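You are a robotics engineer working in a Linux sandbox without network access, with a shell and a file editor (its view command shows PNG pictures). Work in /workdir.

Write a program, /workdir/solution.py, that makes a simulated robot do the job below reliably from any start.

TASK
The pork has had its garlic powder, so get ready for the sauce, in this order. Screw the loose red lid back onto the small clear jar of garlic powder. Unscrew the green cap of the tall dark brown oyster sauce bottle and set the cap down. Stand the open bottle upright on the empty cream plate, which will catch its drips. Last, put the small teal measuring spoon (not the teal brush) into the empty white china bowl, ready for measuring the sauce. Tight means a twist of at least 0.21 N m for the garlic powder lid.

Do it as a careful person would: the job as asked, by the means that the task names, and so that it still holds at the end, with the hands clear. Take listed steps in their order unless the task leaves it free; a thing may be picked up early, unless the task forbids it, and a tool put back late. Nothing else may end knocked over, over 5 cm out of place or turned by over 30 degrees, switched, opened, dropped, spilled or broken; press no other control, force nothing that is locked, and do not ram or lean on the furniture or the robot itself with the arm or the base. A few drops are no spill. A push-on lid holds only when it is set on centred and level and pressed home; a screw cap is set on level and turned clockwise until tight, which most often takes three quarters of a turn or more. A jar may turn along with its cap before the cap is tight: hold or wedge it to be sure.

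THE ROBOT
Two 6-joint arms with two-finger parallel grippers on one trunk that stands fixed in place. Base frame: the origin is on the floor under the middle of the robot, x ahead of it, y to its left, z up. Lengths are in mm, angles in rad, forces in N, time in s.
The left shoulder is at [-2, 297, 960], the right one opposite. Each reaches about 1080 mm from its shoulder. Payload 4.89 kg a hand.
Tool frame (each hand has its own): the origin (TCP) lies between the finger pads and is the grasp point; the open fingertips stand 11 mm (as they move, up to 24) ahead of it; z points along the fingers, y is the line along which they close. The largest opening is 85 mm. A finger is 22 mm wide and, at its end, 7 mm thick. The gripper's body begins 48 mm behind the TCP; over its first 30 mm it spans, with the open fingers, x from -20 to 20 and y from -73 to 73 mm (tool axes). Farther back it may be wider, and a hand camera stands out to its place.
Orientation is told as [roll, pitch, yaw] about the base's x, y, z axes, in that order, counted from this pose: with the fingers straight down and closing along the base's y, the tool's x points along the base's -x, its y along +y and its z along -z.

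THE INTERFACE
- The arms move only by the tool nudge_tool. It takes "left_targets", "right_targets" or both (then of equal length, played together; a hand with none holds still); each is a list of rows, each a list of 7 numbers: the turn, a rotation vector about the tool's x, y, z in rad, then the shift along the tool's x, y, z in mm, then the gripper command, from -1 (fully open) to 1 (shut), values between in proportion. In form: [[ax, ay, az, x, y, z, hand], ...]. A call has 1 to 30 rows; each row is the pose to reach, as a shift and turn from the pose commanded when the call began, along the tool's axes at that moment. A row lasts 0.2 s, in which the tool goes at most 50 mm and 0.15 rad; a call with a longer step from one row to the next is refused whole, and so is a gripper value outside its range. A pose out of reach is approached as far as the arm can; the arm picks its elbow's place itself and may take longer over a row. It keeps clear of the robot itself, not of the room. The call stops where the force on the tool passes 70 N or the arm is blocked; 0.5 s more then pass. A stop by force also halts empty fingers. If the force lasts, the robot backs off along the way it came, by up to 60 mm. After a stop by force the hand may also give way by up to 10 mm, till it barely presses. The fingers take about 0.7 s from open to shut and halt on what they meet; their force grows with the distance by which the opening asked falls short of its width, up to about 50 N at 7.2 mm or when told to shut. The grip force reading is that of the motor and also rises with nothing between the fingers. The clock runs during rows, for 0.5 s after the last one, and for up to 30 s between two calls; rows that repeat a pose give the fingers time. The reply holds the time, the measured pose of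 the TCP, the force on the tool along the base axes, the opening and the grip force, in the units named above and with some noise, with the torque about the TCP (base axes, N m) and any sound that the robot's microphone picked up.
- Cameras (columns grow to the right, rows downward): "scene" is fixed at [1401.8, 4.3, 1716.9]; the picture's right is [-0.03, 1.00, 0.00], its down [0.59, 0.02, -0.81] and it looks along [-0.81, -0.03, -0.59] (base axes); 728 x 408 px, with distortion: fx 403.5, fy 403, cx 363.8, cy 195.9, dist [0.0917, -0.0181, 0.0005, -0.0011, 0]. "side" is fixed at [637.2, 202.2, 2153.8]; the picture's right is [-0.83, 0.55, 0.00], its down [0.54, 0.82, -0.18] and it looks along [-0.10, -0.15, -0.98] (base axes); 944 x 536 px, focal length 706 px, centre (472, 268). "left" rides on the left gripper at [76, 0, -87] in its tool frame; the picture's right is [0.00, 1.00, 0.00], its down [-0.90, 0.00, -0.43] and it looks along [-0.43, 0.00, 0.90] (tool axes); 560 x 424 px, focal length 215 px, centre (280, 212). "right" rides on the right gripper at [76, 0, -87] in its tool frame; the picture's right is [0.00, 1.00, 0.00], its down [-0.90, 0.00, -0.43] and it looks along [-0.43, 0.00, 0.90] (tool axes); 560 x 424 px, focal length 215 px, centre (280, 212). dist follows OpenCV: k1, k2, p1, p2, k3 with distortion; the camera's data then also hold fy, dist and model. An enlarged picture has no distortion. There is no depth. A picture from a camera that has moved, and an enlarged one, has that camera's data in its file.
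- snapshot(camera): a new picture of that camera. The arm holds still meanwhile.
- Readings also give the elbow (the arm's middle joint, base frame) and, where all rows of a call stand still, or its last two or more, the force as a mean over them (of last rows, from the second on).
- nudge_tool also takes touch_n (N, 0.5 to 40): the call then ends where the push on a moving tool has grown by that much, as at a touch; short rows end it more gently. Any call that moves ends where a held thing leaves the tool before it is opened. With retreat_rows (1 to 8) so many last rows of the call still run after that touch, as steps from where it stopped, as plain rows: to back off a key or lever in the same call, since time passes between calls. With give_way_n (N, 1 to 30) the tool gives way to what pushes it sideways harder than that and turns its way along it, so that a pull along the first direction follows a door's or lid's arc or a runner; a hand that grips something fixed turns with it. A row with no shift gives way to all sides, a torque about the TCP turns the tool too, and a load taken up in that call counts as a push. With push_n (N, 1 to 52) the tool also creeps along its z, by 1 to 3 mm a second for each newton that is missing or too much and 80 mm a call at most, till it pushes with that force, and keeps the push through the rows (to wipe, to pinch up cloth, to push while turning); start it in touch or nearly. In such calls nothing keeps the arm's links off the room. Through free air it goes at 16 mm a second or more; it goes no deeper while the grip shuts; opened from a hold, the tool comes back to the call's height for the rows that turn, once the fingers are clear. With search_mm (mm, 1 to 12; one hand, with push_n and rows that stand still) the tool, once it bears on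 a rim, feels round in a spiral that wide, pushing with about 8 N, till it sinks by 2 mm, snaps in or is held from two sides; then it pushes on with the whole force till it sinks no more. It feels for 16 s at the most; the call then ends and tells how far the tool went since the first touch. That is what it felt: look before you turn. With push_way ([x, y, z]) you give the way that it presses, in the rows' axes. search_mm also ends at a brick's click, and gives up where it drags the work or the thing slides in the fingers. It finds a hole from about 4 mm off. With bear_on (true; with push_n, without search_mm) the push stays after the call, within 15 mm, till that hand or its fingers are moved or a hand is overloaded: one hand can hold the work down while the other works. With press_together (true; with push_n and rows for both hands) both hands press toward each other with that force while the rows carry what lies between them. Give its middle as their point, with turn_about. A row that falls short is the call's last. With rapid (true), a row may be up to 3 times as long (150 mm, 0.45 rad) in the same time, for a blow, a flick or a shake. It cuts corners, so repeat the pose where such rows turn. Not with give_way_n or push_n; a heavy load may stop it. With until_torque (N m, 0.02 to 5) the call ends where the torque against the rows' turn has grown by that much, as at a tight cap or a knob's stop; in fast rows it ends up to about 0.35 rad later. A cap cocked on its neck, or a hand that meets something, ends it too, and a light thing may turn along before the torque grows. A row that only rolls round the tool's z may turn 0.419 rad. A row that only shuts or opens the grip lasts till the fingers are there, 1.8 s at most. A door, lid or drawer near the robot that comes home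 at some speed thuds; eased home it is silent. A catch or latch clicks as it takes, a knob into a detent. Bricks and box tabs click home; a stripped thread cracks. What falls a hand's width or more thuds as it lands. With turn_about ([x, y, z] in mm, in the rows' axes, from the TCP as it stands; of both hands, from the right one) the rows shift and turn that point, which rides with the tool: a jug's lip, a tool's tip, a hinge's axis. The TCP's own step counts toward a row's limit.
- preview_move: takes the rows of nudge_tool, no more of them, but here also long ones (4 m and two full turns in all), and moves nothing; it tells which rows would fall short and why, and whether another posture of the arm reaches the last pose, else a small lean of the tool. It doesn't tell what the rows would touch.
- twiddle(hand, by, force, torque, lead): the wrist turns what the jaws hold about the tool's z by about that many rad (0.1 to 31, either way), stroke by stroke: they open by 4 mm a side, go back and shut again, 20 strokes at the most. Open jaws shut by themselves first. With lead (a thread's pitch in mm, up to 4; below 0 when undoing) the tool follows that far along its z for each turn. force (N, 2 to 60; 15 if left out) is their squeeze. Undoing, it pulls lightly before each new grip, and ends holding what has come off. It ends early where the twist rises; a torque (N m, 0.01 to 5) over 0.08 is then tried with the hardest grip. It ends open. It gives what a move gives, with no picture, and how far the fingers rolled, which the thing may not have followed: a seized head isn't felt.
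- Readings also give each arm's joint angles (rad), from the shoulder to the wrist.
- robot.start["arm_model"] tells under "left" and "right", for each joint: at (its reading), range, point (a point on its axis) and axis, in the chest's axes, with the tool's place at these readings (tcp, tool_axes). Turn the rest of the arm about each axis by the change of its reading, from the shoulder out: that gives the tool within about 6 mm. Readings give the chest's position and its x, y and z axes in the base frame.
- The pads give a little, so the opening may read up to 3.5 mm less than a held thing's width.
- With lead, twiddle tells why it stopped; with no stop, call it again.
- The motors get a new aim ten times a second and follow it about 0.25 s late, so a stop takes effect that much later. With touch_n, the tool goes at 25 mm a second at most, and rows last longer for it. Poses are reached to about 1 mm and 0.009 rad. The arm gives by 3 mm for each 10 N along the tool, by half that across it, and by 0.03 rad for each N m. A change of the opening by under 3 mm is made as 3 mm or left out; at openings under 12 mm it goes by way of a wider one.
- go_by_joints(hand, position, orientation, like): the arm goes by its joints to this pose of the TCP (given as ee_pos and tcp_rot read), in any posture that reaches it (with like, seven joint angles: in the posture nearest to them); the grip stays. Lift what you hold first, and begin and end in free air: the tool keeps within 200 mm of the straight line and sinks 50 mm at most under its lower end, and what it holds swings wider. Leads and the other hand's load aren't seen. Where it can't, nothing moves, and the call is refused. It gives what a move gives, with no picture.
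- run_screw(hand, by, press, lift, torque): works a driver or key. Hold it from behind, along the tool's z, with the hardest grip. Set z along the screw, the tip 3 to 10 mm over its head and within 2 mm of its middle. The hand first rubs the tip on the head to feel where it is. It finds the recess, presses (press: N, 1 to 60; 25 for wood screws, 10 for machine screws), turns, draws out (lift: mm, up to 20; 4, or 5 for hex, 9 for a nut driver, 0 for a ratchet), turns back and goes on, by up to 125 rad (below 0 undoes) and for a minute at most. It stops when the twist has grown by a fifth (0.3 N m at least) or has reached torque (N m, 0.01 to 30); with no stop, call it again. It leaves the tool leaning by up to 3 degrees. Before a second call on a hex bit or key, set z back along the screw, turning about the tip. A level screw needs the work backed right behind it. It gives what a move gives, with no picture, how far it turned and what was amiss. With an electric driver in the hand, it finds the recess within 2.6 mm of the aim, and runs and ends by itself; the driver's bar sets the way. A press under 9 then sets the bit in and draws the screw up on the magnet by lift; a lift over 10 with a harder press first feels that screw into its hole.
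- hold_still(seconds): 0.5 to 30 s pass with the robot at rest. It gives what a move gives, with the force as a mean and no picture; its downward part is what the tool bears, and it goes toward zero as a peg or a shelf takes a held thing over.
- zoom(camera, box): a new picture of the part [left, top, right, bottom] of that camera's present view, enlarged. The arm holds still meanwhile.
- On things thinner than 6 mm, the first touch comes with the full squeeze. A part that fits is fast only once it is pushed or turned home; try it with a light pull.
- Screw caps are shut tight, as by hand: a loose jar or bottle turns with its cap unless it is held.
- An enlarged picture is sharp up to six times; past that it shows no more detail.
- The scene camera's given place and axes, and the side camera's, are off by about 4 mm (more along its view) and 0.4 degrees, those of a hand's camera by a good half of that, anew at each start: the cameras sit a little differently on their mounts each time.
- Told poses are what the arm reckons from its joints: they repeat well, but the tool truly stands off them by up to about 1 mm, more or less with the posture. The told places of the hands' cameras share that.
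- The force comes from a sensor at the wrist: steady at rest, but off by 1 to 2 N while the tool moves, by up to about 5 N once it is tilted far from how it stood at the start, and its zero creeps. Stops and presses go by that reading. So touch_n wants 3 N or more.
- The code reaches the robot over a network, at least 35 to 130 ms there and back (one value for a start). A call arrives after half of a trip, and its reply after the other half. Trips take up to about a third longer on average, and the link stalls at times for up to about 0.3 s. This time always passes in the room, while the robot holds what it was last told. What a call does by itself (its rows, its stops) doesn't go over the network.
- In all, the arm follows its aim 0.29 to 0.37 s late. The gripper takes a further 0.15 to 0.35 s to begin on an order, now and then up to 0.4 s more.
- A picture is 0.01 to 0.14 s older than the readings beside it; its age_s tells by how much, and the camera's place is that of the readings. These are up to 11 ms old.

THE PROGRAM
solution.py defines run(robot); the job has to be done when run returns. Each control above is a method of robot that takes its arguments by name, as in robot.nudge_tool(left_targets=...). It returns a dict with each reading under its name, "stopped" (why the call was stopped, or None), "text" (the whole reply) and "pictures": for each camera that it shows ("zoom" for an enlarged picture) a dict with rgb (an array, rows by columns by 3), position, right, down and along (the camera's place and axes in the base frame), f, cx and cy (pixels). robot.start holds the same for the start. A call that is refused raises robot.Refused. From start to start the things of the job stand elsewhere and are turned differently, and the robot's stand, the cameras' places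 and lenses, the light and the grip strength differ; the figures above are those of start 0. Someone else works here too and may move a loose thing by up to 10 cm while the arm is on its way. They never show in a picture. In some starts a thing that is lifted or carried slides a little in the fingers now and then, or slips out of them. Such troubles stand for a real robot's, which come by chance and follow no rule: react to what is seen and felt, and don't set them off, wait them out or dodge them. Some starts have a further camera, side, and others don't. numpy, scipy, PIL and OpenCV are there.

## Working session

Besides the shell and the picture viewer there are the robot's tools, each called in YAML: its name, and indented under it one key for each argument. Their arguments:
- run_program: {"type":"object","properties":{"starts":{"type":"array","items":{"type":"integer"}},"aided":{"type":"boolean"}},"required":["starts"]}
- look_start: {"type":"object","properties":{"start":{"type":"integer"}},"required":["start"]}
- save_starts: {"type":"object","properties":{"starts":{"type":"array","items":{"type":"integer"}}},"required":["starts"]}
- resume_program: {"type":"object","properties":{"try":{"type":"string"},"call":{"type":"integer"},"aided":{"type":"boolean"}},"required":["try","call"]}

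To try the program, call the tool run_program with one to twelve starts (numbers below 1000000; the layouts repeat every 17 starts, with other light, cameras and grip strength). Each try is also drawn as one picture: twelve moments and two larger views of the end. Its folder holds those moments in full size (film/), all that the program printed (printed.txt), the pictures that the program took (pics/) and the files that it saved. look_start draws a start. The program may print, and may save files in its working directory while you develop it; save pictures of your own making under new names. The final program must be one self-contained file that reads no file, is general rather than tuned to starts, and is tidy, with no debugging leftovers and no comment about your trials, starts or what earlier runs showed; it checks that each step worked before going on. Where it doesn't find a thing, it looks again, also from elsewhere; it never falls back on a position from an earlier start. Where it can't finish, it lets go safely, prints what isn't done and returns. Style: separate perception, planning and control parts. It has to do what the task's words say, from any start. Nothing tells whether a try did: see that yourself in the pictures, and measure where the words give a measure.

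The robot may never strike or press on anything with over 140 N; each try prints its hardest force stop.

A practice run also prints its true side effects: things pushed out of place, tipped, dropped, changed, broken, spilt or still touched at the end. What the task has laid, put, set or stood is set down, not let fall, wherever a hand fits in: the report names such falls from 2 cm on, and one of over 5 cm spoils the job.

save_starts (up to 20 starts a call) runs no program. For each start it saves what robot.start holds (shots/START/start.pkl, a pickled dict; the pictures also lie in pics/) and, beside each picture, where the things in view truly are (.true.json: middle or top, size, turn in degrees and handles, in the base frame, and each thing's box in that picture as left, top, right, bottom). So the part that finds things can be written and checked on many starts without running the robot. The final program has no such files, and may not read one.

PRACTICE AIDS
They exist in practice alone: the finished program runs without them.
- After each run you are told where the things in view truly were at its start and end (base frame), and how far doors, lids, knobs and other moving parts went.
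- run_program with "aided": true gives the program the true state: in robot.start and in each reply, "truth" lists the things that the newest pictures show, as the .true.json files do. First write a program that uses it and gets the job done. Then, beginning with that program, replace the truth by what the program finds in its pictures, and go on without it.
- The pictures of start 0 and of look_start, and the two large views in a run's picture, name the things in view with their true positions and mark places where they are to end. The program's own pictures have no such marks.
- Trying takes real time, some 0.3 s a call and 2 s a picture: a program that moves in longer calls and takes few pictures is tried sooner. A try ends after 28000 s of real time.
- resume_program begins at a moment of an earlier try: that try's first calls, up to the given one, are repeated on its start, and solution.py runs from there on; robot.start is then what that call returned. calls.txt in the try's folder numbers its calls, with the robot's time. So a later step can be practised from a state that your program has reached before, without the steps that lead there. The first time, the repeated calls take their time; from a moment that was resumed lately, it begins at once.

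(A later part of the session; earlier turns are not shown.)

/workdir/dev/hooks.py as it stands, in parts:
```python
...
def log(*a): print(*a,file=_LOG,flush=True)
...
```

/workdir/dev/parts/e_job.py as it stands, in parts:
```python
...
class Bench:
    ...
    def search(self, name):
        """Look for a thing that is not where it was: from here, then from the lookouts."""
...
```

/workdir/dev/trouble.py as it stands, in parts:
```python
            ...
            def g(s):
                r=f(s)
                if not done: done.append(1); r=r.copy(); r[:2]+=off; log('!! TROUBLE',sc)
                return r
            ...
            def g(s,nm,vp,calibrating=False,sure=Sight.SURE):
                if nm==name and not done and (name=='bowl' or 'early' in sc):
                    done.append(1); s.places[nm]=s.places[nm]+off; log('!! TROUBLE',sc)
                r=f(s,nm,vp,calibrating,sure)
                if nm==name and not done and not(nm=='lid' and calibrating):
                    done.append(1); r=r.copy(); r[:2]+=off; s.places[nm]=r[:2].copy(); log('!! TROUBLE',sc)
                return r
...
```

run_program:
  starts: [51,52,53,54,55,56,58,60,62,64,65,66]
  aided: true

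```text
start 51: the program ran to its end; ended at 243 s after 148 calls; force stops 0; side effects: none; picture: runs/020_start51/film.png
truly, at the start (base frame, mm): garlic powder jar middle [485.0, -65.0, 970.0], turned 105.0 degrees; oyster sauce bottle middle [469.0, 41.0, 1061.0], turned -1.0 degrees; flowered plate middle [750.0, 230.0, 926.0], turned 90.0 degrees; teal measuring spoon middle [854.0, -282.0, 917.0], turned 1.0 degrees; white bowl middle [825.0, 10.0, 957.0], turned 90.0 degrees; oyster sauce cap middle [469.0, 41.0, 1204.0], turned -1.0 degrees
truly, at the end (base frame, mm): garlic powder jar middle [486.0, -64.0, 970.0], turned 107.0 degrees; oyster sauce bottle middle [750.0, 231.0, 1066.0], turned -1.0 degrees; flowered plate middle [750.0, 230.0, 926.0], turned 90.0 degrees; teal measuring spoon middle [830.0, 21.0, 952.0], turned -114.0 degrees; white bowl middle [826.0, 11.0, 957.0], turned 91.0 degrees; garlic powder lid middle [486.0, -64.0, 1021.0], turned -70.0 degrees; frosted glass bowl middle [624.0, -330.0, 992.0], turned 90.0 degrees; oyster sauce cap middle [663.0, -8.0, 921.0], turned -111.0 degrees; cutting board middle [566.0, -322.0, 922.0], turned 99.0 degrees
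truly, parts that move: kitchen scale tare button slides from 0 (shut) to 2 (open) mm: -0 at the start, -0 to -0 on the way, -0 at the end
scenario ['move', 'lid'] (np.float64(0.0), 0)
!! [21] the lid is no longer where it was
!! [102] what the left hand held has slipped out
calls 148 t 243.2

start 52: the program ran to its end; ended at 260 s after 159 calls; force stops 0; side effects: none; picture: runs/020_start52/film.png
truly, at the start (base frame, mm): garlic powder jar middle [435.0, -115.0, 970.0], turned 105.0 degrees; oyster sauce bottle middle [432.0, 15.0, 1061.0], turned 94.0 degrees; flowered plate middle [700.0, 180.0, 926.0], turned 90.0 degrees; teal measuring spoon middle [788.0, -177.0, 917.0], turned 3.0 degrees; white bowl middle [775.0, -40.0, 957.0], turned 90.0 degrees; oyster sauce cap middle [432.0, 15.0, 1204.0], turned 94.0 degrees
truly, at the end (base frame, mm): garlic powder jar middle [435.0, -114.0, 970.0], turned 107.0 degrees; oyster sauce bottle middle [694.0, 182.0, 1066.0], turned 95.0 degrees; flowered plate middle [700.0, 180.0, 926.0], turned 90.0 degrees; teal measuring spoon middle [777.0, -42.0, 952.0], turned -6.0 degrees; white bowl middle [775.0, -40.0, 957.0], turned 90.0 degrees; garlic powder lid middle [435.0, -114.0, 1021.0], turned 158.0 degrees; oyster sauce cap middle [609.0, -58.0, 921.0], turned -23.0 degrees; frosted glass bowl middle [574.0, -380.0, 992.0], turned 90.0 degrees
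truly, parts that move: kitchen scale tare button slides from 0 (shut) to 2 (open) mm: -0 at the start, -0 to -0 on the way, -0 at the end
scenario ['move', 'jar'] (np.float64(0.0), 1)
!! [33] there is no jar under the lid
calls 159 t 260.3

start 53: the program ran to its end; ended at 353 s after 265 calls; force stops 0; side effects: flower plate was pushed out of place; white bowl was pushed out of place; picture: runs/020_start53/film.png
truly, at the start (base frame, mm): garlic powder jar middle [517.0, -116.0, 970.0], turned -84.0 degrees; oyster sauce bottle middle [544.0, -17.0, 1061.0], turned 101.0 degrees; flowered plate middle [750.0, 130.0, 926.0], turned 90.0 degrees; teal measuring spoon middle [857.0, -357.0, 917.0], turned -96.0 degrees; white bowl middle [825.0, -90.0, 957.0], turned 90.0 degrees; oyster sauce cap middle [544.0, -17.0, 1204.0], turned 101.0 degrees
truly, at the end (base frame, mm): garlic powder jar middle [518.0, -116.0, 970.0], turned -82.0 degrees; oyster sauce bottle middle [798.0, 210.0, 1073.0], turned 94.0 degrees; flowered plate middle [826.0, 193.0, 933.0], turned 71.0 degrees; teal measuring spoon middle [851.0, -162.0, 947.0], turned -107.0 degrees; white bowl middle [850.0, -164.0, 957.0], turned 73.0 degrees; garlic powder lid middle [518.0, -116.0, 1021.0], turned -148.0 degrees; oyster sauce cap middle [668.0, -109.0, 921.0], turned 12.0 degrees; frosted glass bowl middle [624.0, -430.0, 992.0], turned 90.0 degrees
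truly, parts that move: kitchen scale tare button slides from 0 (shut) to 2 (open) mm: -0 at the start, -0 to -0 on the way, -0 at the end
scenario ['move', 'bottle'] (np.float64(0.0), 2)
!! [99] the bottle is no longer where it was
!! [140] the plate is no longer where it was
!! [155] the plate does not show clearly
!! [168] what the left hand held has slipped out
!! [208] the plate is no longer where it was
calls 265 t 352.7

start 54: the program ran to its end; ended at 234 s after 148 calls; force stops 0; side effects: none; picture: runs/020_start54/film.png
truly, at the start (base frame, mm): garlic powder jar middle [496.0, -72.0, 970.0], turned -167.0 degrees; oyster sauce bottle middle [541.0, 46.0, 1061.0], turned 25.0 degrees; flowered plate middle [750.0, 180.0, 926.0], turned 90.0 degrees; teal measuring spoon middle [875.0, -309.0, 917.0], turned -115.0 degrees; white bowl middle [825.0, -40.0, 957.0], turned 90.0 degrees; oyster sauce cap middle [541.0, 46.0, 1204.0], turned 25.0 degrees
truly, at the end (base frame, mm): garlic powder jar middle [494.0, -72.0, 970.0], turned -163.0 degrees; oyster sauce bottle middle [744.0, 181.0, 1066.0], turned 26.0 degrees; flowered plate middle [750.0, 180.0, 926.0], turned 90.0 degrees; teal measuring spoon middle [827.0, -32.0, 952.0], turned -117.0 degrees; white bowl middle [825.0, -41.0, 957.0], turned 89.0 degrees; garlic powder lid middle [494.0, -72.0, 1021.0], turned -49.0 degrees; oyster sauce cap middle [658.0, -61.0, 921.0], turned -90.0 degrees; frosted glass bowl middle [624.0, -380.0, 992.0], turned 90.0 degrees
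scenario ['move', 'plate'] (np.float64(0.0), 3)
!! [106] the plate is no longer where it was
calls 148 t 233.6

start 55: the program ran to its end; ended at 238 s after 137 calls; force stops 0; side effects: none; picture: runs/020_start55/film.png
truly, at the start (base frame, mm): garlic powder jar middle [441.0, -76.0, 970.0], turned 75.0 degrees; oyster sauce bottle middle [467.0, 47.0, 1061.0], turned 155.0 degrees; flowered plate middle [700.0, 180.0, 926.0], turned 90.0 degrees; teal measuring spoon middle [817.0, -381.0, 917.0], turned -84.0 degrees; white bowl middle [775.0, -40.0, 957.0], turned 90.0 degrees; oyster sauce cap middle [467.0, 47.0, 1204.0], turned 155.0 degrees
truly, at the end (base frame, mm): garlic powder jar middle [441.0, -74.0, 970.0], turned 71.0 degrees; oyster sauce bottle middle [700.0, 182.0, 1066.0], turned 155.0 degrees; flowered plate middle [700.0, 180.0, 926.0], turned 90.0 degrees; teal measuring spoon middle [772.0, -38.0, 948.0], turned -114.0 degrees; white bowl middle [775.0, -40.0, 957.0], turned 90.0 degrees; garlic powder lid middle [441.0, -74.0, 1021.0], turned -41.0 degrees; oyster sauce cap middle [611.0, -55.0, 921.0], turned 38.0 degrees; frosted glass bowl middle [574.0, -380.0, 992.0], turned 90.0 degrees
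truly, parts that move: kitchen scale tare button slides from 0 (shut) to 2 (open) mm: -0 at the start, -0 to -0 on the way, -0 at the end
scenario ['move', 'spoon'] (np.float64(0.0), 4)
!! [110] the spoon is no longer where it was
calls 137 t 237.8

start 56: the program ran to its end; ended at 248 s after 144 calls; force stops 0; side effects: none; picture: runs/020_start56/film.png
truly, at the start (base frame, mm): garlic powder jar middle [487.0, -66.0, 970.0], turned 12.0 degrees; oyster sauce bottle middle [490.0, 51.0, 1061.0], turned -148.0 degrees; flowered plate middle [700.0, 180.0, 926.0], turned 90.0 degrees; teal measuring spoon middle [785.0, -318.0, 917.0], turned 142.0 degrees; white bowl middle [775.0, -40.0, 957.0], turned 90.0 degrees; oyster sauce cap middle [490.0, 51.0, 1204.0], turned -148.0 degrees
truly, at the end (base frame, mm): garlic powder jar middle [487.0, -67.0, 970.0], turned 12.0 degrees; oyster sauce bottle middle [700.0, 179.0, 1066.0], turned -144.0 degrees; flowered plate middle [700.0, 180.0, 926.0], turned 90.0 degrees; teal measuring spoon middle [777.0, -39.0, 948.0], turned 136.0 degrees; white bowl middle [775.0, -40.0, 957.0], turned 90.0 degrees; garlic powder lid middle [487.0, -67.0, 1021.0], turned -70.0 degrees; oyster sauce cap middle [610.0, -58.0, 921.0], turned 119.0 degrees; frosted glass bowl middle [574.0, -380.0, 992.0], turned 90.0 degrees
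truly, parts that move: kitchen scale tare button slides from 0 (shut) to 2 (open) mm: -0 at the start, -0 to -0 on the way, -0 at the end
scenario ['move', 'bowl'] (np.float64(0.0), 5)
!! [88] what the left hand held has slipped out
!! [95] what the left hand held has slipped out
calls 144 t 247.8

start 58: the program ran to its end; ended at 253 s after 148 calls; force stops 0; side effects: none; picture: runs/020_start58/film.png
truly, at the start (base frame, mm): garlic powder jar middle [494.0, -41.0, 970.0], turned -134.0 degrees; oyster sauce bottle middle [618.0, 68.0, 1061.0], turned 139.0 degrees; flowered plate middle [800.0, 180.0, 926.0], turned 90.0 degrees; teal measuring spoon middle [925.0, -284.0, 917.0], turned 96.0 degrees; white bowl middle [875.0, -40.0, 957.0], turned 90.0 degrees; oyster sauce cap middle [618.0, 68.0, 1204.0], turned 139.0 degrees
truly, at the end (base frame, mm): garlic powder jar middle [493.0, -41.0, 970.0], turned -131.0 degrees; oyster sauce bottle middle [806.0, 177.0, 1066.0], turned 139.0 degrees; flowered plate middle [800.0, 180.0, 926.0], turned 90.0 degrees; teal measuring spoon middle [883.0, -50.0, 953.0], turned 138.0 degrees; white bowl middle [875.0, -40.0, 957.0], turned 90.0 degrees; garlic powder lid middle [493.0, -41.0, 1021.0], turned -119.0 degrees; oyster sauce cap middle [714.0, -59.0, 921.0], turned 28.0 degrees; frosted glass bowl middle [674.0, -380.0, 992.0], turned 90.0 degrees
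truly, parts that move: kitchen scale tare button slides from 0 (shut) to 2 (open) mm: -0 at the start, -0 to -0 on the way, -0 at the end
scenario ['drop', 'lid'] (np.float64(0.0), 7)
!! [27] what the right hand held has slipped out
calls 148 t 253.3

start 60: the program ran to its end; ended at 258 s after 156 calls; force stops 0; side effects: none; picture: runs/020_start60/film.png
truly, at the start (base frame, mm): garlic powder jar middle [505.0, -6.0, 970.0], turned -9.0 degrees; oyster sauce bottle middle [545.0, 97.0, 1061.0], turned -12.0 degrees; flowered plate middle [750.0, 230.0, 926.0], turned 90.0 degrees; teal measuring spoon middle [813.0, -224.0, 917.0], turned -84.0 degrees; white bowl middle [825.0, 10.0, 957.0], turned 90.0 degrees; oyster sauce cap middle [545.0, 97.0, 1204.0], turned -12.0 degrees
truly, at the end (base frame, mm): garlic powder jar middle [503.0, -5.0, 970.0], turned -6.0 degrees; oyster sauce bottle middle [753.0, 229.0, 1066.0], turned -12.0 degrees; flowered plate middle [750.0, 230.0, 926.0], turned 90.0 degrees; teal measuring spoon middle [814.0, 19.0, 954.0], turned -25.0 degrees; white bowl middle [825.0, 10.0, 957.0], turned 90.0 degrees; garlic powder lid middle [503.0, -5.0, 1021.0], turned -71.0 degrees; frosted glass bowl middle [624.0, -330.0, 992.0], turned 90.0 degrees; oyster sauce cap middle [661.0, -7.0, 921.0], turned -156.0 degrees; cutting board middle [566.0, -322.0, 922.0], turned 99.0 degrees
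truly, parts that move: kitchen scale tare button slides from 0 (shut) to 2 (open) mm: -0 at the start, -0 to -0 on the way, -0 at the end
scenario ['drop', 'cap'] (np.float64(0.0), 9)
!! [96] what the right hand held has slipped out
calls 156 t 257.6

start 62: the program ran to its end; ended at 248 s after 150 calls; force stops 0; side effects: none; picture: runs/020_start62/film.png
truly, at the start (base frame, mm): garlic powder jar middle [464.0, -44.0, 970.0], turned 7.0 degrees; oyster sauce bottle middle [573.0, 66.0, 1061.0], turned -131.0 degrees; flowered plate middle [750.0, 180.0, 926.0], turned 90.0 degrees; teal measuring spoon middle [855.0, -370.0, 917.0], turned 27.0 degrees; white bowl middle [825.0, -40.0, 957.0], turned 90.0 degrees; oyster sauce cap middle [573.0, 66.0, 1204.0], turned -131.0 degrees
truly, at the end (base frame, mm): garlic powder jar middle [463.0, -44.0, 970.0], turned 10.0 degrees; oyster sauce bottle middle [743.0, 181.0, 1066.0], turned -131.0 degrees; flowered plate middle [750.0, 180.0, 926.0], turned 90.0 degrees; teal measuring spoon middle [822.0, -38.0, 948.0], turned -112.0 degrees; white bowl middle [825.0, -40.0, 957.0], turned 90.0 degrees; garlic powder lid middle [463.0, -44.0, 1021.0], turned -90.0 degrees; oyster sauce cap middle [660.0, -59.0, 921.0], turned 114.0 degrees; frosted glass bowl middle [624.0, -380.0, 992.0], turned 90.0 degrees
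truly, parts that move: kitchen scale tare button slides from 0 (shut) to 2 (open) mm: -0 at the start, -0 to -0 on the way, -0 at the end
scenario ['drop', 'spoon'] (np.float64(0.0), 11)
!! [118] what the right hand held has slipped out
calls 150 t 248.3

start 64: the program ran to its end; ended at 300 s after 206 calls; force stops 0; side effects: none; picture: runs/020_start64/film.png
truly, at the start (base frame, mm): garlic powder jar middle [557.0, -65.0, 970.0], turned 96.0 degrees; oyster sauce bottle middle [585.0, 51.0, 1061.0], turned -73.0 degrees; flowered plate middle [800.0, 180.0, 926.0], turned 90.0 degrees; teal measuring spoon middle [964.0, -324.0, 917.0], turned -97.0 degrees; white bowl middle [875.0, -40.0, 957.0], turned 90.0 degrees; oyster sauce cap middle [585.0, 51.0, 1204.0], turned -73.0 degrees
truly, at the end (base frame, mm): garlic powder jar middle [556.0, -64.0, 970.0], turned 94.0 degrees; oyster sauce bottle middle [791.0, 182.0, 1066.0], turned -74.0 degrees; flowered plate middle [800.0, 180.0, 926.0], turned 90.0 degrees; teal measuring spoon middle [875.0, -40.0, 947.0], turned -141.0 degrees; white bowl middle [875.0, -40.0, 957.0], turned 90.0 degrees; garlic powder lid middle [556.0, -64.0, 1021.0], turned -54.0 degrees; oyster sauce cap middle [717.0, -58.0, 921.0], turned 171.0 degrees; frosted glass bowl middle [674.0, -380.0, 992.0], turned 90.0 degrees
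truly, parts that move: kitchen scale tare button slides from 0 (shut) to 2 (open) mm: -0 at the start, -0 to -0 on the way, -0 at the end
scenario ['move', 'jar', 'small'] (np.float64(0.0), 13)
!! [87] the lid does not sink onto the jar's neck
!! [155] what the left hand held has slipped out
!! [158] the fingers touched something on the way to the bottle
calls 206 t 300.4

start 65: the program ran to its end; ended at 75 s after 67 calls; force stops 0; side effects: none; picture: runs/020_start65/film.png
truly, at the start (base frame, mm): garlic powder jar middle [545.0, -55.0, 970.0], turned -164.0 degrees; oyster sauce bottle middle [620.0, 40.0, 1061.0], turned 90.0 degrees; flowered plate middle [800.0, 180.0, 926.0], turned 90.0 degrees; teal measuring spoon middle [890.0, -293.0, 917.0], turned -164.0 degrees; white bowl middle [875.0, -40.0, 957.0], turned 90.0 degrees; oyster sauce cap middle [620.0, 40.0, 1204.0], turned 90.0 degrees
truly, at the end (base frame, mm): garlic powder jar middle [545.0, -55.0, 970.0], turned -164.0 degrees; oyster sauce bottle middle [620.0, 40.0, 1061.0], turned 90.0 degrees; flowered plate middle [800.0, 180.0, 926.0], turned 90.0 degrees; teal measuring spoon middle [890.0, -293.0, 917.0], turned -164.0 degrees; white bowl middle [875.0, -40.0, 957.0], turned 90.0 degrees; oyster sauce cap middle [620.0, 40.0, 1204.0], turned 90.0 degrees; garlic powder lid middle [620.0, -85.0, 922.0], turned 138.0 degrees; frosted glass bowl middle [674.0, -380.0, 992.0], turned 90.0 degrees
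scenario ['drop', 'lid', 'high'] (np.float64(0.0), 14)
!! [28] what the right hand held has slipped out
!! [35] no room for the hand at the lid
!! [40] no room for the hand at the lid
!! [45] no room for the hand at the lid
!! [56] no room for the hand at the lid
!! [66] no room for the hand at the lid
Not done: screwing the lid onto the garlic powder jar; unscrewing the oyster sauce cap; setting the cap down; standing the bottle on the plate; putting the spoon into the bowl (no room for the hand at the lid).
calls 67 t 74.6

start 66: the program ran to its end; ended at 230 s after 145 calls; force stops 0; side effects: none; picture: runs/020_start66/film.png
truly, at the start (base frame, mm): garlic powder jar middle [485.0, -65.0, 970.0], turned 105.0 degrees; oyster sauce bottle middle [539.0, 67.0, 1061.0], turned -164.0 degrees; flowered plate middle [750.0, 230.0, 926.0], turned 90.0 degrees; teal measuring spoon middle [858.0, -246.0, 917.0], turned -38.0 degrees; white bowl middle [825.0, 10.0, 957.0], turned 90.0 degrees; oyster sauce cap middle [539.0, 67.0, 1204.0], turned -164.0 degrees
truly, at the end (base frame, mm): garlic powder jar middle [483.0, -66.0, 970.0], turned 108.0 degrees; oyster sauce bottle middle [745.0, 232.0, 1066.0], turned -164.0 degrees; flowered plate middle [750.0, 230.0, 926.0], turned 90.0 degrees; teal measuring spoon middle [831.0, 12.0, 952.0], turned -18.0 degrees; white bowl middle [825.0, 10.0, 957.0], turned 90.0 degrees; garlic powder lid middle [483.0, -66.0, 1021.0], turned -61.0 degrees; frosted glass bowl middle [624.0, -330.0, 992.0], turned 90.0 degrees; oyster sauce cap middle [662.0, -9.0, 921.0], turned 61.0 degrees; cutting board middle [566.0, -322.0, 922.0], turned 98.0 degrees
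truly, parts that move: kitchen scale tare button slides from 0 (shut) to 2 (open) mm: -0 at the start, -0 to -0 on the way, -0 at the end
scenario ['drop', 'cap', 'high'] (np.float64(0.0), 15)
!! [84] what the right hand held has slipped out
calls 145 t 229.8
```

```bash
cd /workdir && grep -v "egg roll" runs/020_start53/log.txt | awk '/\[9[0-9]\]/{f=1} f' | cut -c1-215 | sed -e 's/ T\[[^]]*\]//' | awk '/\[133\]/{f=1} f' | head -120
```

```text
  [133] zoom right measure plate
## measure ('plate', ([751.91, 130.63, 914.  ,   0.  ,   0.  ,   0.  ]), 'sup', 0.93, 'truth', ([750., 130., 926.]), 'mount', ([-0.86,  1.27, -2.73]))
     truth oyster sauce bottle [546.0, -15.0, 1061.0] -> [547.0, -16.0, 1098.0] {'yaw': 100.0, 'tilt': 6}
  [134] t216.6 l n4 p[546.3 -16.2 1140.4] r[0.011 -1.124 -0.436] F[-2.4 -4.8 -13.9] g66.9/54.7   
     truth oyster sauce bottle [547.0, -16.0, 1098.0] -> [538.0, -11.0, 1070.0] {'yaw': 99.0, 'tilt': 1}
  [135] t218.3 l n1 p[546.5 -16.5 1144.5] r[0.023 -1.129 -0.445] F[-2.5 -4.7 -13.9] g54.0/61.7   
     truth oyster sauce bottle [538.0, -11.0, 1070.0] -> [588.0, 26.0, 1069.0] {'yaw': 99.0, 'tilt': 1}
  [136] t219.9 l n4 p[597.0 20.7 1144.0] r[0.015 -1.127 -0.44] F[-2.7 -5.0 -13.9] g54.0/61.7   
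     truth oyster sauce bottle [588.0, 26.0, 1069.0] -> [636.0, 62.0, 1069.0] {'yaw': 99.0, 'tilt': 1}
     truth flowered plate [750.0, 130.0, 926.0] -> [752.0, 132.0, 926.0] {'yaw': 90.0, 'tilt': 0}
  [137] t221.5 l n4 p[646.8 57.6 1144.6] r[-0.009 -1.126 -0.421] F[-3.6 -5.8 -13.4] g53.7/60.3   
     truth oyster sauce bottle [636.0, 62.0, 1069.0] -> [684.0, 100.0, 1068.0] {'yaw': 100.0, 'tilt': 3}
     truth flowered plate [752.0, 132.0, 926.0] -> [801.0, 165.0, 926.0] {'yaw': 85.0, 'tilt': 0}
  [138] t223.1 l n4 p[697.7 95.0 1145.5] r[0.005 -1.126 -0.433] F[-4.0 -5.5 -13.9] g53.1/55.3   
     truth oyster sauce bottle [684.0, 100.0, 1068.0] -> [722.0, 139.0, 1067.0] {'yaw': 103.0, 'tilt': 11}
     truth flowered plate [801.0, 165.0, 926.0] -> [825.0, 197.0, 932.0] {'yaw': 79.0, 'tilt': 6}
  [139] t225.5 l n4 p[747.8 132.9 1147.2] r[0.007 -1.129 -0.431] F[-5.0 -5.3 -13.6] g51.6/59.5   
  [140] zoom right measure plate
## measure ('plate', None, 'sup', 0.0, 'truth', ([825., 197., 932.]), 'mount', ([-0.86,  1.27, -2.73]))
!! SETBACK the plate is no longer where it was
  [141] t226.6 r n1 p[569.9 26.9 1299.6] r[-0.002 -0.25 0.522] F[-1.4 -0.2 -0.2] g85.2/0.0   
  [142] zoom right measure plate
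## measure ('plate', None, 'sup', 0.0, 'truth', ([825., 197., 932.]), 'mount', ([-0.86,  1.27, -2.73]))
  [143] snapshot right search plate
  [144] snapshot scene search plate
  [145] snapshot side search plate
## search ('plate', ([833.76, 199.92]), ([825., 197., 932.]))
  [146] t228.6 r n1 p[584.4 51.3 1299.6] r[-0.002 -0.25 0.545] F[-0.9 -0.4 -0.8] g85.2/0.1   
  [147] zoom right measure plate
## measure ('plate', None, 'sup', 0.33, 'truth', ([825., 198., 932.]), 'mount', ([-0.86,  1.27, -2.73]))
  [148] snapshot right search plate
  [149] snapshot scene search plate
  [150] snapshot side search plate
## search ('plate', ([833.79, 200.06]), ([825., 198., 932.]))
  [151] t231.0 r n2 p[619.1 72.4 1299.7] r[-0.002 -0.25 0.545] F[-1.7 0.7 0.2] g85.2/0.1   
  [152] zoom right measure plate
## measure ('plate', None, 'sup', 0.33, 'truth', ([825., 198., 932.]), 'mount', ([-0.86,  1.27, -2.73]))
  [153] snapshot right search plate
  [154] snapshot scene search plate
  [155] snapshot side search plate
## search ('plate', ([833.91, 200.22]), ([825., 198., 932.]))
!! SETBACK the plate does not show clearly
  [156] t233.0 r n1 p[584.7 51.6 1299.4] r[-0.002 -0.251 0.545] F[-0.7 0.6 -0.9] g85.2/0.0   
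  [157] zoom right measure plate
## measure ('plate', None, 'sup', 0.36, 'truth', ([825., 198., 932.]), 'mount', ([-0.86,  1.27, -2.73]))
  [158] snapshot right search plate
  [159] snapshot scene search plate
  [160] snapshot side search plate
## search ('plate', ([834.15, 200.51]), ([825., 198., 932.]))
  [161] t235.2 r n2 p[619.6 72.5 1299.4] r[-0.002 -0.25 0.545] F[-1.9 0.1 -0.9] g85.2/0.0   
  [162] zoom right measure plate
## measure ('plate', None, 'sup', 0.33, 'truth', ([825., 198., 932.]), 'mount', ([-0.86,  1.27, -2.73]))
  [163] snapshot right search plate
  [164] snapshot scene search plate
  [165] snapshot side search plate
## search ('plate', ([834.2 , 200.55]), ([825., 198., 932.]))
  [166] t237.7 r n2 p[653.8 93.0 1299.6] r[-0.002 -0.398 0.544] F[-2.0 0.2 -0.1] g85.2/0.0   
  [167] zoom right measure plate
## measure ('plate', ([826.25, 198.85, 914.  ,   0.  ,   0.  ,   0.  ]), 'sup', 0.43, 'truth', ([825., 198., 932.]), 'mount', ([-0.86,  1.27, -2.73]))
     truth oyster sauce bottle [722.0, 140.0, 1067.0] -> [729.0, 139.0, 1070.0] {'yaw': 94.0, 'tilt': 2}
     truth flowered plate [825.0, 198.0, 932.0] -> [821.0, 194.0, 946.0] {'yaw': 80.0, 'tilt': 23}
  [168] t239.9 l n4 p[746.7 132.6 1195.1] r[0.002 -1.143 -0.431] F[-2.6 -5.5 -8.6] g37.5/55.6  row 4 (left hand): the held thing left the tool 
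!! SETBACK what the left hand held has slipped out
     truth oyster sauce bottle [729.0, 139.0, 1070.0] -> [722.0, 141.0, 1069.0] {'yaw': 98.0, 'tilt': 2}
  [169] t241.4 l n4 p[746.8 132.5 1195.2] r[0.012 -1.15 -0.44] F[-2.6 -5.5 -9.8] g38.4/50.2   
  [170] t242.6 r n2 p[611.6 69.8 1300.2] r[0.003 -0.253 0.543] F[-1.1 0.5 0.1] g85.2/0.0   
  [171] zoom right measure plate
## measure ('plate', None, 'sup', 0.0, 'truth', ([821., 192., 947.]), 'mount', ([-0.86,  1.27, -2.73]))
  [172] snapshot right search plate
  [173] snapshot scene search plate
  [174] snapshot side search plate
  [175] t245.5 r n6 p[590.6 -130.0 1310.3] r[0.002 -0.001 0.007] F[0.2 0.0 -0.1] g85.2/0.1   
  [176] snapshot right search plate
  [177] snapshot scene search plate
  [178] snapshot side search plate
  [179] t248.0 r n4 p[480.3 -20.7 1329.5] r[-0.002 0.0 0.503] F[-0.8 0.0 -0.7] g85.2/0.1   
  [180] snapshot right search plate
  [181] snapshot scene search plate
  [182] snapshot side search plate
  [183] t252.0 r n9 p[621.0 -329.8 1290.7] r[0.003 -0.298 0.003] F[-1.2 -0.1 1.5] g85.2/0.0   
  [184] snapshot right search plate
  [185] snapshot scene search plate
  [186] snapshot side search plate
  [187] t255.7 r n7 p[560.4 -59.6 1290.0] r[-0.004 -0.304 0.607] F[-1.0 -0.6 -0.7] g85.2/0.1   
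  [188] snapshot right search plate
  [189] snapshot scene search plate
  [190] snapshot side search plate
## search ('plate', ([887.  , -45.87]), ([822., 191., 947.]))
  [191] t258.1 r n4 p[685.5 -103.3 1300.3] r[-0.002 -0.251 0.283] F[-1.1 -0.4 0.0] g85.2/0.1   
  [192] zoom right measure plate
## measure ('plate', None, 'sup', 0.07, 'truth', ([822., 191., 947.]), 'mount', ([-0.86,  1.27, -2.73]))
  [193] snapshot right search plate
  [194] snapshot scene search plate
  [195] snapshot side search plate
  [196] t261.0 r n4 p[590.3 -129.5 1310.5] r[-0.002 -0.007 0.004] F[0.3 -0.2 0.0] g85.2/0.0   
  [197] snapshot right search plate
  [198] snapshot scene search plate
  [199] snapshot side search plate
## search ('plate', ([875.96, -83.59]), ([822., 190., 947.]))
  [200] t263.5 r n4 p[595.4 -152.3 1300.3] r[0.002 -0.246 0.246] F[-1.7 -1.0 0.4] g85.2/0.1   
  [201] zoom right measure plate
## measure ('plate', ([902.96, -70.43, 895.94,   0.  ,   0.  ,   0.  ]), 'sup', 0.57, 'truth', ([822., 190., 947.]), 'mount', ([-0.86,  1.27, -2.73]))
     truth oyster sauce bottle [721.0, 141.0, 1069.0] -> [706.0, 151.0, 1094.0] {'yaw': 97.0, 'tilt': 8}
     truth flowered plate [822.0, 190.0, 947.0] -> [829.0, 194.0, 933.0] {'yaw': 74.0, 'tilt': 8}
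  [202] t265.7 l n3 p[747.7 132.0 1220.9] r[0.004 -1.134 -0.433] F[-2.2 -4.9 -13.7] g37.5/45.7   
  [203] t266.7 l n1 p[747.5 131.9 1221.4] r[0.007 -1.137 -0.435] F[-2.3 -4.8 -13.7] g37.5/46.4   
     truth oyster sauce bottle [706.0, 151.0, 1094.0] -> [744.0, 101.0, 1093.0] {'yaw': 97.0, 'tilt': 8}
  [204] t268.2 l n4 p[785.5 82.1 1220.2] r[0.011 -1.134 -0.438] F[-2.7 -3.8 -13.9] g37.5/45.7   
     truth oyster sauce bottle [744.0, 101.0, 1093.0] -> [781.0, 51.0, 1093.0] {'yaw': 97.0, 'tilt': 8}
  [205] t269.8 l n4 p[822.7 31.7 1220.1] r[0.007 -1.134 -0.435] F[-2.4 -4.1 -14.1] g37.5/45.3   
     truth oyster sauce bottle [781.0, 51.0, 1093.0] -> [819.0, 2.0, 1093.0] {'yaw': 97.0, 'tilt': 8}
     truth white bowl [825.0, -90.0, 957.0] -> [834.0, -111.0, 957.0] {'yaw': 87.0, 'tilt': 0}
  [206] t271.4 l n4 p[860.6 -18.6 1219.9] r[0.017 -1.133 -0.445] F[-2.7 -3.9 -14.0] g37.5/45.7   
     truth oyster sauce bottle [819.0, 2.0, 1093.0] -> [856.0, -48.0, 1092.0] {'yaw': 97.0, 'tilt': 8}
     truth white bowl [834.0, -111.0, 957.0] -> [850.0, -164.0, 957.0] {'yaw': 73.0, 'tilt': 0}
  [207] t272.9 l n4 p[898.4 -68.4 1218.8] r[0.017 -1.134 -0.445] F[-2.2 -3.8 -13.5] g37.5/45.4   
  [208] zoom right measure plate
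## measure ('plate', None, 'sup', 0.04, 'truth', ([829., 194., 933.]), 'mount', ([-0.86,  1.27, -2.73]))
!! SETBACK the plate is no longer where it was
  [209] t275.4 r n3 p[699.2 -120.9 1301.1] r[0.002 -0.248 0.244] F[-1.3 0.2 0.1] g85.2/0.1   
```

View /workdir/runs/020_start53/film.png

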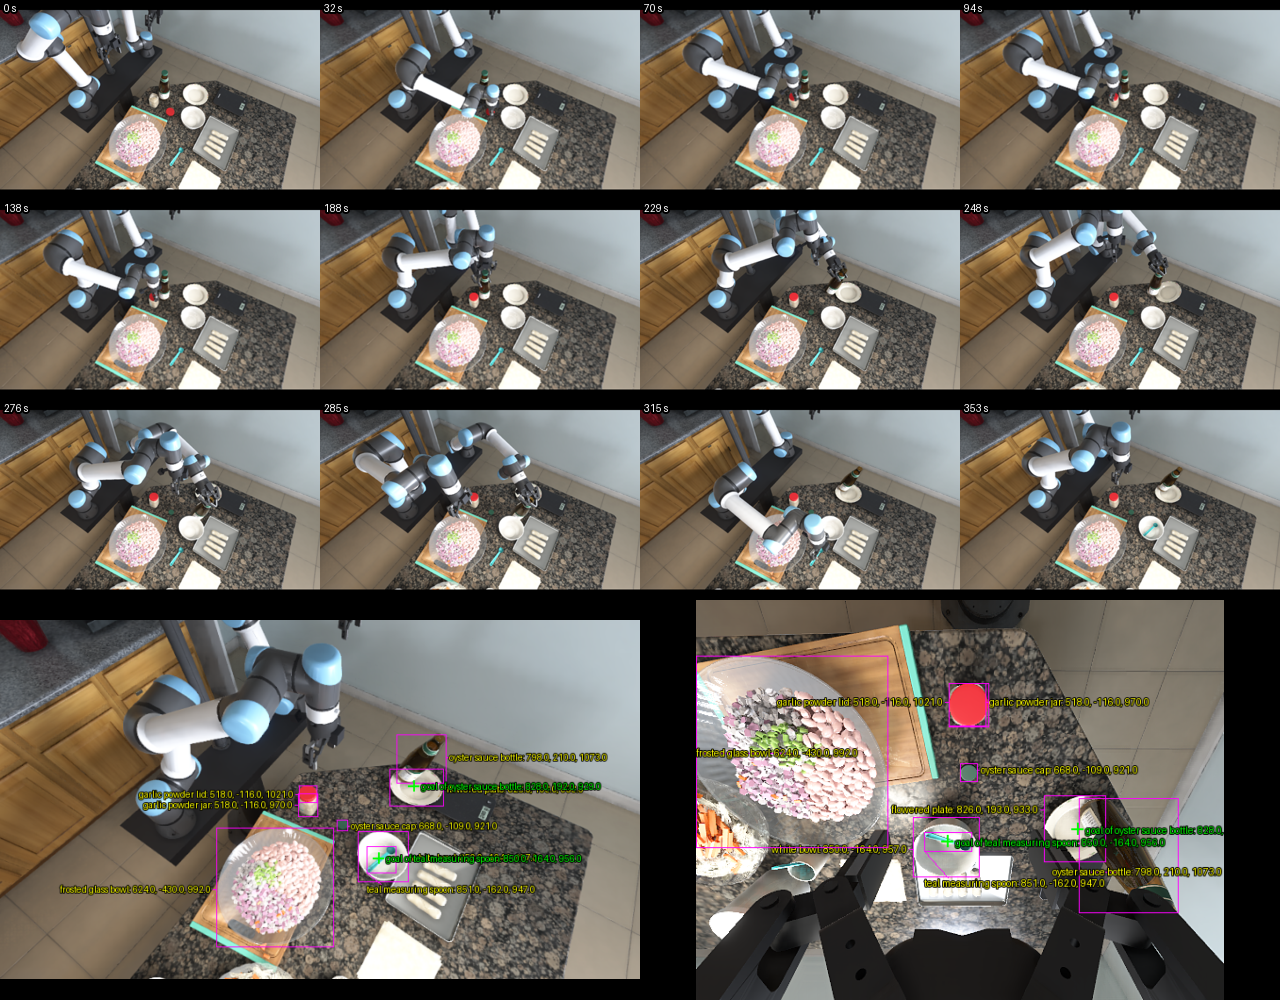

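```bash
cd /workdir && for r in 020_start51 020_start56 020_start64; do echo == $r; grep -v "egg roll" runs/$r/log.txt | grep -E " l n|SETBACK|truth oyster sauce bottle|truth flowered|find_band" | cut -c1-190 | sed -e 's/ T\[[^]]*\]//' -e 's/truth oyster sauce//' | tail -n +4; done
```

```text
== 020_start51
  [75] t115.1 l n23 p[470.0 41.7 1099.7] r[0.009 -1.131 -0.408] F[0.3 -1.6 -5.9] g85.1/0.1 {'touch_n': 6.0}  
  [76] t117.2 l n1 p[469.6 41.2 1099.9] r[0.01 -1.131 -0.412] F[-1.7 -3.5 -4.8] g68.8/45.6   
  [102] t167.5 l n4 p[470.1 41.5 1138.7] r[0.013 -1.131 -0.414] F[1.3 -1.4 -7.7] g55.5/17.6  row 4 (left hand): the held thing left the tool 
!! SETBACK what the left hand held has slipped out
  [103] t169.0 l n4 p[470.1 41.5 1138.7] r[0.011 -1.131 -0.412] F[-0.4 -0.8 -5.9] g55.5/44.9   
  [104] t170.4 l n1 p[470.1 41.5 1138.6] r[0.011 -1.131 -0.412] F[0.0 -0.8 -5.2] g85.1/0.1   
  [105] t172.8 l n8 p[469.6 41.7 1100.0] r[0.01 -1.133 -0.412] F[-0.2 -2.6 -5.1] g85.1/0.2 {'touch_n': 6.0}  
  [106] t174.9 l n1 p[469.6 41.7 1100.0] r[0.009 -1.131 -0.412] F[-2.0 -3.9 -5.1] g68.8/45.6   
      bottle [471.0, 41.0, 1061.0] -> [472.0, 41.0, 1099.0] {'yaw': -1.0, 'tilt': 0}
  [109] t177.7 l n4 p[470.7 41.6 1138.4] r[0.01 -1.129 -0.412] F[0.1 -1.8 -20.2] g68.8/45.6   
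  [110] t178.6 l n1 p[470.7 41.6 1138.5] r[0.01 -1.131 -0.412] F[0.4 -1.9 -20.2] g68.8/45.4   
      bottle [472.0, 41.0, 1099.0] -> [527.0, 79.0, 1099.0] {'yaw': -1.0, 'tilt': 0}
  [111] t180.1 l n4 p[525.8 79.8 1138.4] r[0.01 -1.129 -0.412] F[0.1 -1.2 -19.7] g68.8/45.2   
      bottle [527.0, 79.0, 1099.0] -> [582.0, 117.0, 1099.0] {'yaw': -1.0, 'tilt': 1}
  [112] t181.6 l n4 p[580.6 118.3 1138.3] r[0.012 -1.129 -0.414] F[-0.3 -2.2 -19.8] g68.8/45.3   
      bottle [582.0, 117.0, 1099.0] -> [637.0, 156.0, 1099.0] {'yaw': -1.0, 'tilt': 1}
  [113] t183.1 l n4 p[635.8 156.5 1138.3] r[0.012 -1.129 -0.414] F[0.7 -1.5 -19.0] g68.8/45.7   
      bottle [637.0, 156.0, 1099.0] -> [693.0, 194.0, 1099.0] {'yaw': -1.0, 'tilt': 1}
  [114] t184.6 l n4 p[691.4 195.0 1138.4] r[0.012 -1.129 -0.414] F[0.1 -1.8 -19.2] g68.8/45.2   
      bottle [693.0, 194.0, 1099.0] -> [748.0, 232.0, 1099.0] {'yaw': -1.0, 'tilt': 1}
  [115] t186.1 l n4 p[746.3 233.1 1138.3] r[0.012 -1.129 -0.414] F[0.3 -2.4 -19.5] g68.8/45.3   
      bottle [748.0, 232.0, 1099.0] -> [748.0, 232.0, 1067.0] {'yaw': -1.0, 'tilt': 1}
  [117] t189.6 l n17 p[746.1 233.2 1105.7] r[0.014 -1.131 -0.415] F[1.5 -1.5 -17.1] g68.8/44.9 {'touch_n': 5.0} row 14 (left hand): touch 
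  [118] t190.7 l n1 p[746.0 232.8 1105.6] r[0.017 -1.131 -0.419] F[2.3 -2.6 -8.3] g68.8/45.1   
  [119] t193.2 l n1 p[745.8 233.1 1105.9] r[0.016 -1.131 -0.417] F[0.4 -2.2 -5.5] g85.1/0.0   
  [120] t195.1 l n6 p[650.6 273.5 1151.7] r[0.016 -1.131 -0.417] F[1.8 -1.5 -4.7] g85.1/0.0   
## find_band (([749.5 , 230.57]), ([ 750.,  231., 1066.]))
  [124] t199.0 l n11 p[379.7 379.6 1330.3] r[-0.003 -0.004 0.002] F[1.2 -1.9 -1.3] g85.1/0.1   
== 020_start56
  [62] t104.3 l n1 p[491.7 50.1 1100.7] r[-0.009 -1.131 -0.363] F[2.1 0.4 2.4] g68.0/61.6   
      bottle [490.0, 50.0, 1061.0] -> [493.0, 49.0, 1061.0] {'yaw': -144.0, 'tilt': 0}
  [88] t157.5 l n4 p[490.4 49.9 1145.2] r[-0.012 -1.145 -0.351] F[1.0 -4.5 2.2] g53.6/61.5  row 4 (left hand): the held thing left the tool 
!! SETBACK what the left hand held has slipped out
  [89] t159.1 l n4 p[490.1 50.0 1145.2] r[-0.012 -1.147 -0.354] F[0.4 -3.9 2.1] g53.6/61.2   
  [90] t161.9 l n1 p[489.9 50.2 1145.4] r[-0.014 -1.143 -0.353] F[1.7 -1.3 -0.9] g85.3/0.1   
  [91] t164.7 l n10 p[491.9 50.5 1093.9] r[-0.014 -1.143 -0.353] F[1.8 -1.6 -0.1] g85.3/0.1 {'touch_n': 6.0}  
  [92] t166.9 l n1 p[490.9 49.7 1094.3] r[-0.011 -1.145 -0.349] F[0.9 -4.1 -0.6] g70.9/61.3   
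  [95] t169.9 l n3 p[491.2 50.8 1126.5] r[-0.01 -1.143 -0.353] F[1.5 -0.5 -0.9] g60.1/52.2  row 3 (left hand): the held thing left the tool 
!! SETBACK what the left hand held has slipped out
  [96] t171.5 l n4 p[491.2 50.9 1126.5] r[-0.01 -1.143 -0.353] F[1.5 -1.5 -0.7] g60.1/62.9   
  [97] t172.9 l n1 p[491.2 50.9 1126.5] r[-0.01 -1.143 -0.353] F[1.6 -1.5 -1.1] g85.3/0.0   
  [98] t174.8 l n6 p[491.3 50.7 1099.8] r[-0.01 -1.143 -0.353] F[1.7 -1.6 -0.5] g85.3/0.1 {'touch_n': 6.0}  
  [99] t177.1 l n1 p[491.3 50.9 1099.8] r[-0.01 -1.143 -0.353] F[1.7 -1.5 -0.4] g69.1/61.7   
      bottle [495.0, 49.0, 1061.0] -> [495.0, 49.0, 1098.0] {'yaw': -144.0, 'tilt': 1}
  [102] t180.1 l n4 p[491.1 50.6 1137.3] r[-0.009 -1.142 -0.353] F[1.6 -1.2 -15.3] g68.8/60.4   
  [103] t181.1 l n1 p[491.0 50.6 1138.4] r[-0.009 -1.142 -0.353] F[1.7 -1.3 -15.0] g68.8/60.8   
      bottle [495.0, 49.0, 1099.0] -> [547.0, 82.0, 1098.0] {'yaw': -144.0, 'tilt': 2}
  [104] t182.7 l n4 p[543.0 83.7 1138.3] r[-0.009 -1.14 -0.354] F[1.6 -1.5 -14.5] g68.4/57.8   
      bottle [547.0, 82.0, 1098.0] -> [598.0, 115.0, 1099.0] {'yaw': -144.0, 'tilt': 2}
  [105] t184.3 l n4 p[594.5 116.7 1140.0] r[-0.009 -1.142 -0.355] F[1.4 -1.7 -14.9] g68.4/56.8   
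      bottle [598.0, 115.0, 1099.0] -> [650.0, 148.0, 1098.0] {'yaw': -144.0, 'tilt': 2}
  [106] t185.8 l n4 p[646.4 149.7 1139.5] r[-0.008 -1.14 -0.353] F[1.4 -1.7 -14.8] g68.4/55.7   
      bottle [650.0, 148.0, 1098.0] -> [696.0, 182.0, 1075.0] {'yaw': -144.0, 'tilt': 2}
  [107] t188.0 l n4 p[697.8 182.8 1139.2] r[-0.005 -1.143 -0.359] F[1.6 -1.5 -14.8] g59.0/62.3   
      bottle [696.0, 183.0, 1075.0] -> [696.0, 182.0, 1067.0] {'yaw': -144.0, 'tilt': 2}
  [109] t190.0 l n8 p[697.6 182.4 1132.0] r[-0.009 -1.145 -0.356] F[2.5 -2.0 -11.3] g59.0/62.7 {'touch_n': 5.0} row 6 (left hand): touch 
  [110] t191.0 l n1 p[697.4 182.5 1132.0] r[-0.009 -1.145 -0.356] F[3.0 -2.7 -3.9] g59.0/62.3   
      bottle [696.0, 182.0, 1067.0] -> [700.0, 179.0, 1066.0] {'yaw': -144.0, 'tilt': 0}
  [111] t193.8 l n1 p[697.6 182.8 1132.1] r[-0.009 -1.143 -0.354] F[1.7 -1.7 -0.6] g85.3/0.0   
  [112] t195.8 l n6 p[599.9 219.9 1175.9] r[-0.011 -1.145 -0.354] F[1.9 -1.1 -1.0] g85.3/0.1   
## find_band (([692.81, 172.17]), ([ 700.,  179., 1066.]))
  [116] t200.7 l n11 p[380.7 380.2 1329.9] r[0.001 -0.002 0.0] F[-0.1 0.2 0.0] g85.3/0.1   
== 020_start64
  [126] t168.1 l n22 p[584.5 51.4 1099.3] r[0.003 -1.127 -0.305] F[1.4 -2.3 1.5] g85.1/0.0 {'touch_n': 6.0}  
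  [127] t170.2 l n1 p[584.4 51.4 1099.3] r[0.005 -1.128 -0.307] F[1.5 -2.2 1.5] g68.3/46.5   
      bottle [585.0, 51.0, 1061.0] -> [585.0, 52.0, 1101.0] {'yaw': -73.0, 'tilt': 0}
  [153] t220.1 l n4 p[584.5 51.7 1139.3] r[0.004 -1.128 -0.305] F[1.8 -2.5 -12.1] g68.3/46.3   
  [154] t221.0 l n1 p[584.4 51.8 1139.5] r[0.004 -1.128 -0.305] F[1.8 -2.8 -12.5] g68.3/46.6   
      bottle [585.0, 52.0, 1101.0] -> [621.0, 80.0, 1065.0] {'yaw': -72.0, 'tilt': 8}
  [155] t223.5 l n4 p[636.8 83.5 1141.7] r[0.002 -1.131 -0.306] F[1.5 -4.1 1.0] g54.0/46.6  row 4 (left hand): the held thing left the tool 
!! SETBACK what the left hand held has slipped out
  [156] t225.0 l n4 p[636.7 83.4 1141.7] r[0.004 -1.131 -0.307] F[1.2 -4.1 1.1] g54.0/45.8   
      bottle [621.0, 79.0, 1065.0] -> [612.0, 70.0, 1063.0] {'yaw': -73.0, 'tilt': 3}
  [157] t226.4 l n1 p[636.6 83.1 1141.7] r[0.005 -1.131 -0.307] F[0.9 -4.8 0.8] g85.1/0.3   
  [158] t227.5 l n9 p[636.5 83.9 1140.4] r[0.0 -1.133 -0.302] F[1.0 -5.1 -0.4] g85.1/0.0 {'touch_n': 6.0} row 3 (left hand): touch 
!! SETBACK the fingers touched something on the way to the bottle
      bottle [612.0, 70.0, 1063.0] -> [606.0, 63.0, 1061.0] {'yaw': -76.0, 'tilt': 0}
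  [159] t229.8 l n8 p[541.5 113.8 1187.8] r[0.003 -1.131 -0.307] F[2.0 -2.9 1.6] g85.1/0.0   
## find_band (([608.8,  59.5]), ([ 606.,   63., 1061.]))
  [164] t232.5 l n2 p[513.0 87.2 1147.7] r[0.003 -1.133 -0.279] F[1.7 -2.0 2.0] g85.1/0.1   
  [165] t237.6 l n22 p[608.3 60.5 1100.6] r[0.002 -1.131 -0.279] F[1.2 -2.6 1.6] g85.1/0.0 {'touch_n': 6.0}  
  [166] t239.7 l n1 p[608.4 61.2 1101.5] r[0.003 -1.133 -0.277] F[0.3 0.7 3.9] g67.5/46.1   
      bottle [606.0, 62.0, 1061.0] -> [606.0, 60.0, 1103.0] {'yaw': -77.0, 'tilt': 0}
  [169] t242.8 l n4 p[608.6 59.7 1143.0] r[0.002 -1.133 -0.276] F[1.5 -2.6 -12.5] g67.5/46.2   
  [170] t243.7 l n1 p[608.8 59.9 1142.6] r[0.002 -1.133 -0.276] F[1.7 -2.4 -12.7] g67.5/46.2   
      bottle [607.0, 61.0, 1103.0] -> [653.0, 91.0, 1102.0] {'yaw': -77.0, 'tilt': 0}
  [171] t245.1 l n4 p[655.3 90.7 1141.9] r[0.0 -1.133 -0.276] F[1.5 -3.1 -12.3] g67.5/45.8   
      bottle [653.0, 91.0, 1102.0] -> [699.0, 121.0, 1102.0] {'yaw': -77.0, 'tilt': 0}
  [172] t246.6 l n4 p[701.2 120.6 1142.7] r[0.0 -1.133 -0.276] F[1.6 -2.5 -12.6] g67.5/46.4   
      bottle [699.0, 121.0, 1102.0] -> [746.0, 153.0, 1102.0] {'yaw': -77.0, 'tilt': 0}
  [173] t248.1 l n4 p[747.8 152.0 1142.0] r[-0.002 -1.133 -0.274] F[1.6 -2.8 -12.6] g67.5/46.6   
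      bottle [746.0, 153.0, 1102.0] -> [791.0, 183.0, 1102.0] {'yaw': -77.0, 'tilt': 0}
  [174] t249.5 l n4 p[793.8 182.9 1142.1] r[-0.002 -1.133 -0.274] F[1.3 -2.2 -12.4] g67.5/46.4   
      bottle [791.0, 184.0, 1102.0] -> [791.0, 183.0, 1071.0] {'yaw': -74.0, 'tilt': 0}
  [176] t252.2 l n17 p[794.2 182.4 1116.6] r[-0.007 -1.133 -0.272] F[1.6 -2.2 -12.1] g65.2/47.0 {'touch_n': 5.0} row 10 (left hand): touch 
  [177] t253.1 l n1 p[794.1 182.4 1116.5] r[-0.007 -1.133 -0.272] F[1.6 -2.5 -12.3] g65.2/47.1   
      bottle [791.0, 183.0, 1071.0] -> [791.0, 182.0, 1066.0] {'yaw': -74.0, 'tilt': 0}
  [178] t254.3 l n1 p[793.3 182.7 1117.4] r[-0.007 -1.133 -0.272] F[1.4 -2.5 1.8] g85.1/0.1   
  [179] t256.2 l n6 p[693.0 210.4 1166.0] r[-0.007 -1.133 -0.272] F[1.7 -2.7 1.5] g85.1/0.0   
## find_band (([793.52, 180.18]), ([ 791.,  182., 1066.]))
  [183] t261.3 l n11 p[379.9 381.0 1333.4] r[0.0 0.0 -0.004] F[-0.3 0.2 0.2] g85.1/0.0   
```

```bash
cd /workdir && cat > dev/t_slides.py <<'E'
import glob,re,sys,numpy as np
for f in sorted(sum([glob.glob(f'/workdir/runs/{r}_*/log.txt') for r in sys.argv[1:]],[])):
    L=[l for l in open(f).read().split('\n') if ' l n' in l]
    R=[(float(re.search(r' t([\d.]+)',l).group(1)),[float(x) for x in re.search(r'p\[(.*?)\]',l).group(1).split()],float(re.search(r' g([\d.]+)/',l).group(1)),'left the' in l) for l in L]
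    ev=[];t0=None
    for a,b in zip(R,R[1:]):
        if b[2]<80 and b[1][2]-a[1][2]>10 and a[2]<80 and t0 is None: t0=a[0]; p0=a[1]
        if a[2]<80 and b[2]<a[2]-0.9 and t0: ev.append(f'dt{b[0]-t0:.1f} d{np.hypot(b[1][0]-p0[0],b[1][1]-p0[1]):.0f} g{a[2]}->{b[2]}{" OUT" if b[3] else ""}')
    if ev: print(f.split('/')[3],ev)
E
python3 dev/t_slides.py '0*'; ls -d runs/*/ | wc -l
```

```text
016_start18 ['dt53.8 d0 g68.4->55.6 OUT', 'dt58.1 d315 g55.6->54.0']
016_start19 ['dt54.4 d254 g68.2->65.9']
017_start23 ['dt64.0 d104 g67.7->65.2']
018_start32 ['dt55.8 d131 g68.5->66.0']
018_start36 ['dt53.4 d0 g68.4->55.6 OUT']
019_start106 ['dt56.9 d120 g67.7->51.4 OUT']
019_start107 ['dt57.2 d122 g67.2->58.4']
019_start108 ['dt55.8 d20 g68.4->66.1', 'dt66.0 d226 g66.1->63.2']
019_start111 ['dt62.5 d241 g68.3->67.3']
020_start51 ['dt50.3 d1 g68.8->55.5 OUT']
020_start53 ['dt55.2 d1 g68.1->66.9', 'dt56.9 d1 g66.9->54.0', 'dt64.1 d252 g53.1->51.6', 'dt78.5 d251 g51.6->37.5 OUT']
020_start56 ['dt53.2 d1 g68.0->53.6 OUT', 'dt65.6 d1 g70.9->60.1 OUT', 'dt83.7 d245 g68.4->59.0']
020_start64 ['dt53.3 d61 g68.3->54.0 OUT', 'dt82.0 d247 g67.5->65.2']
70
```

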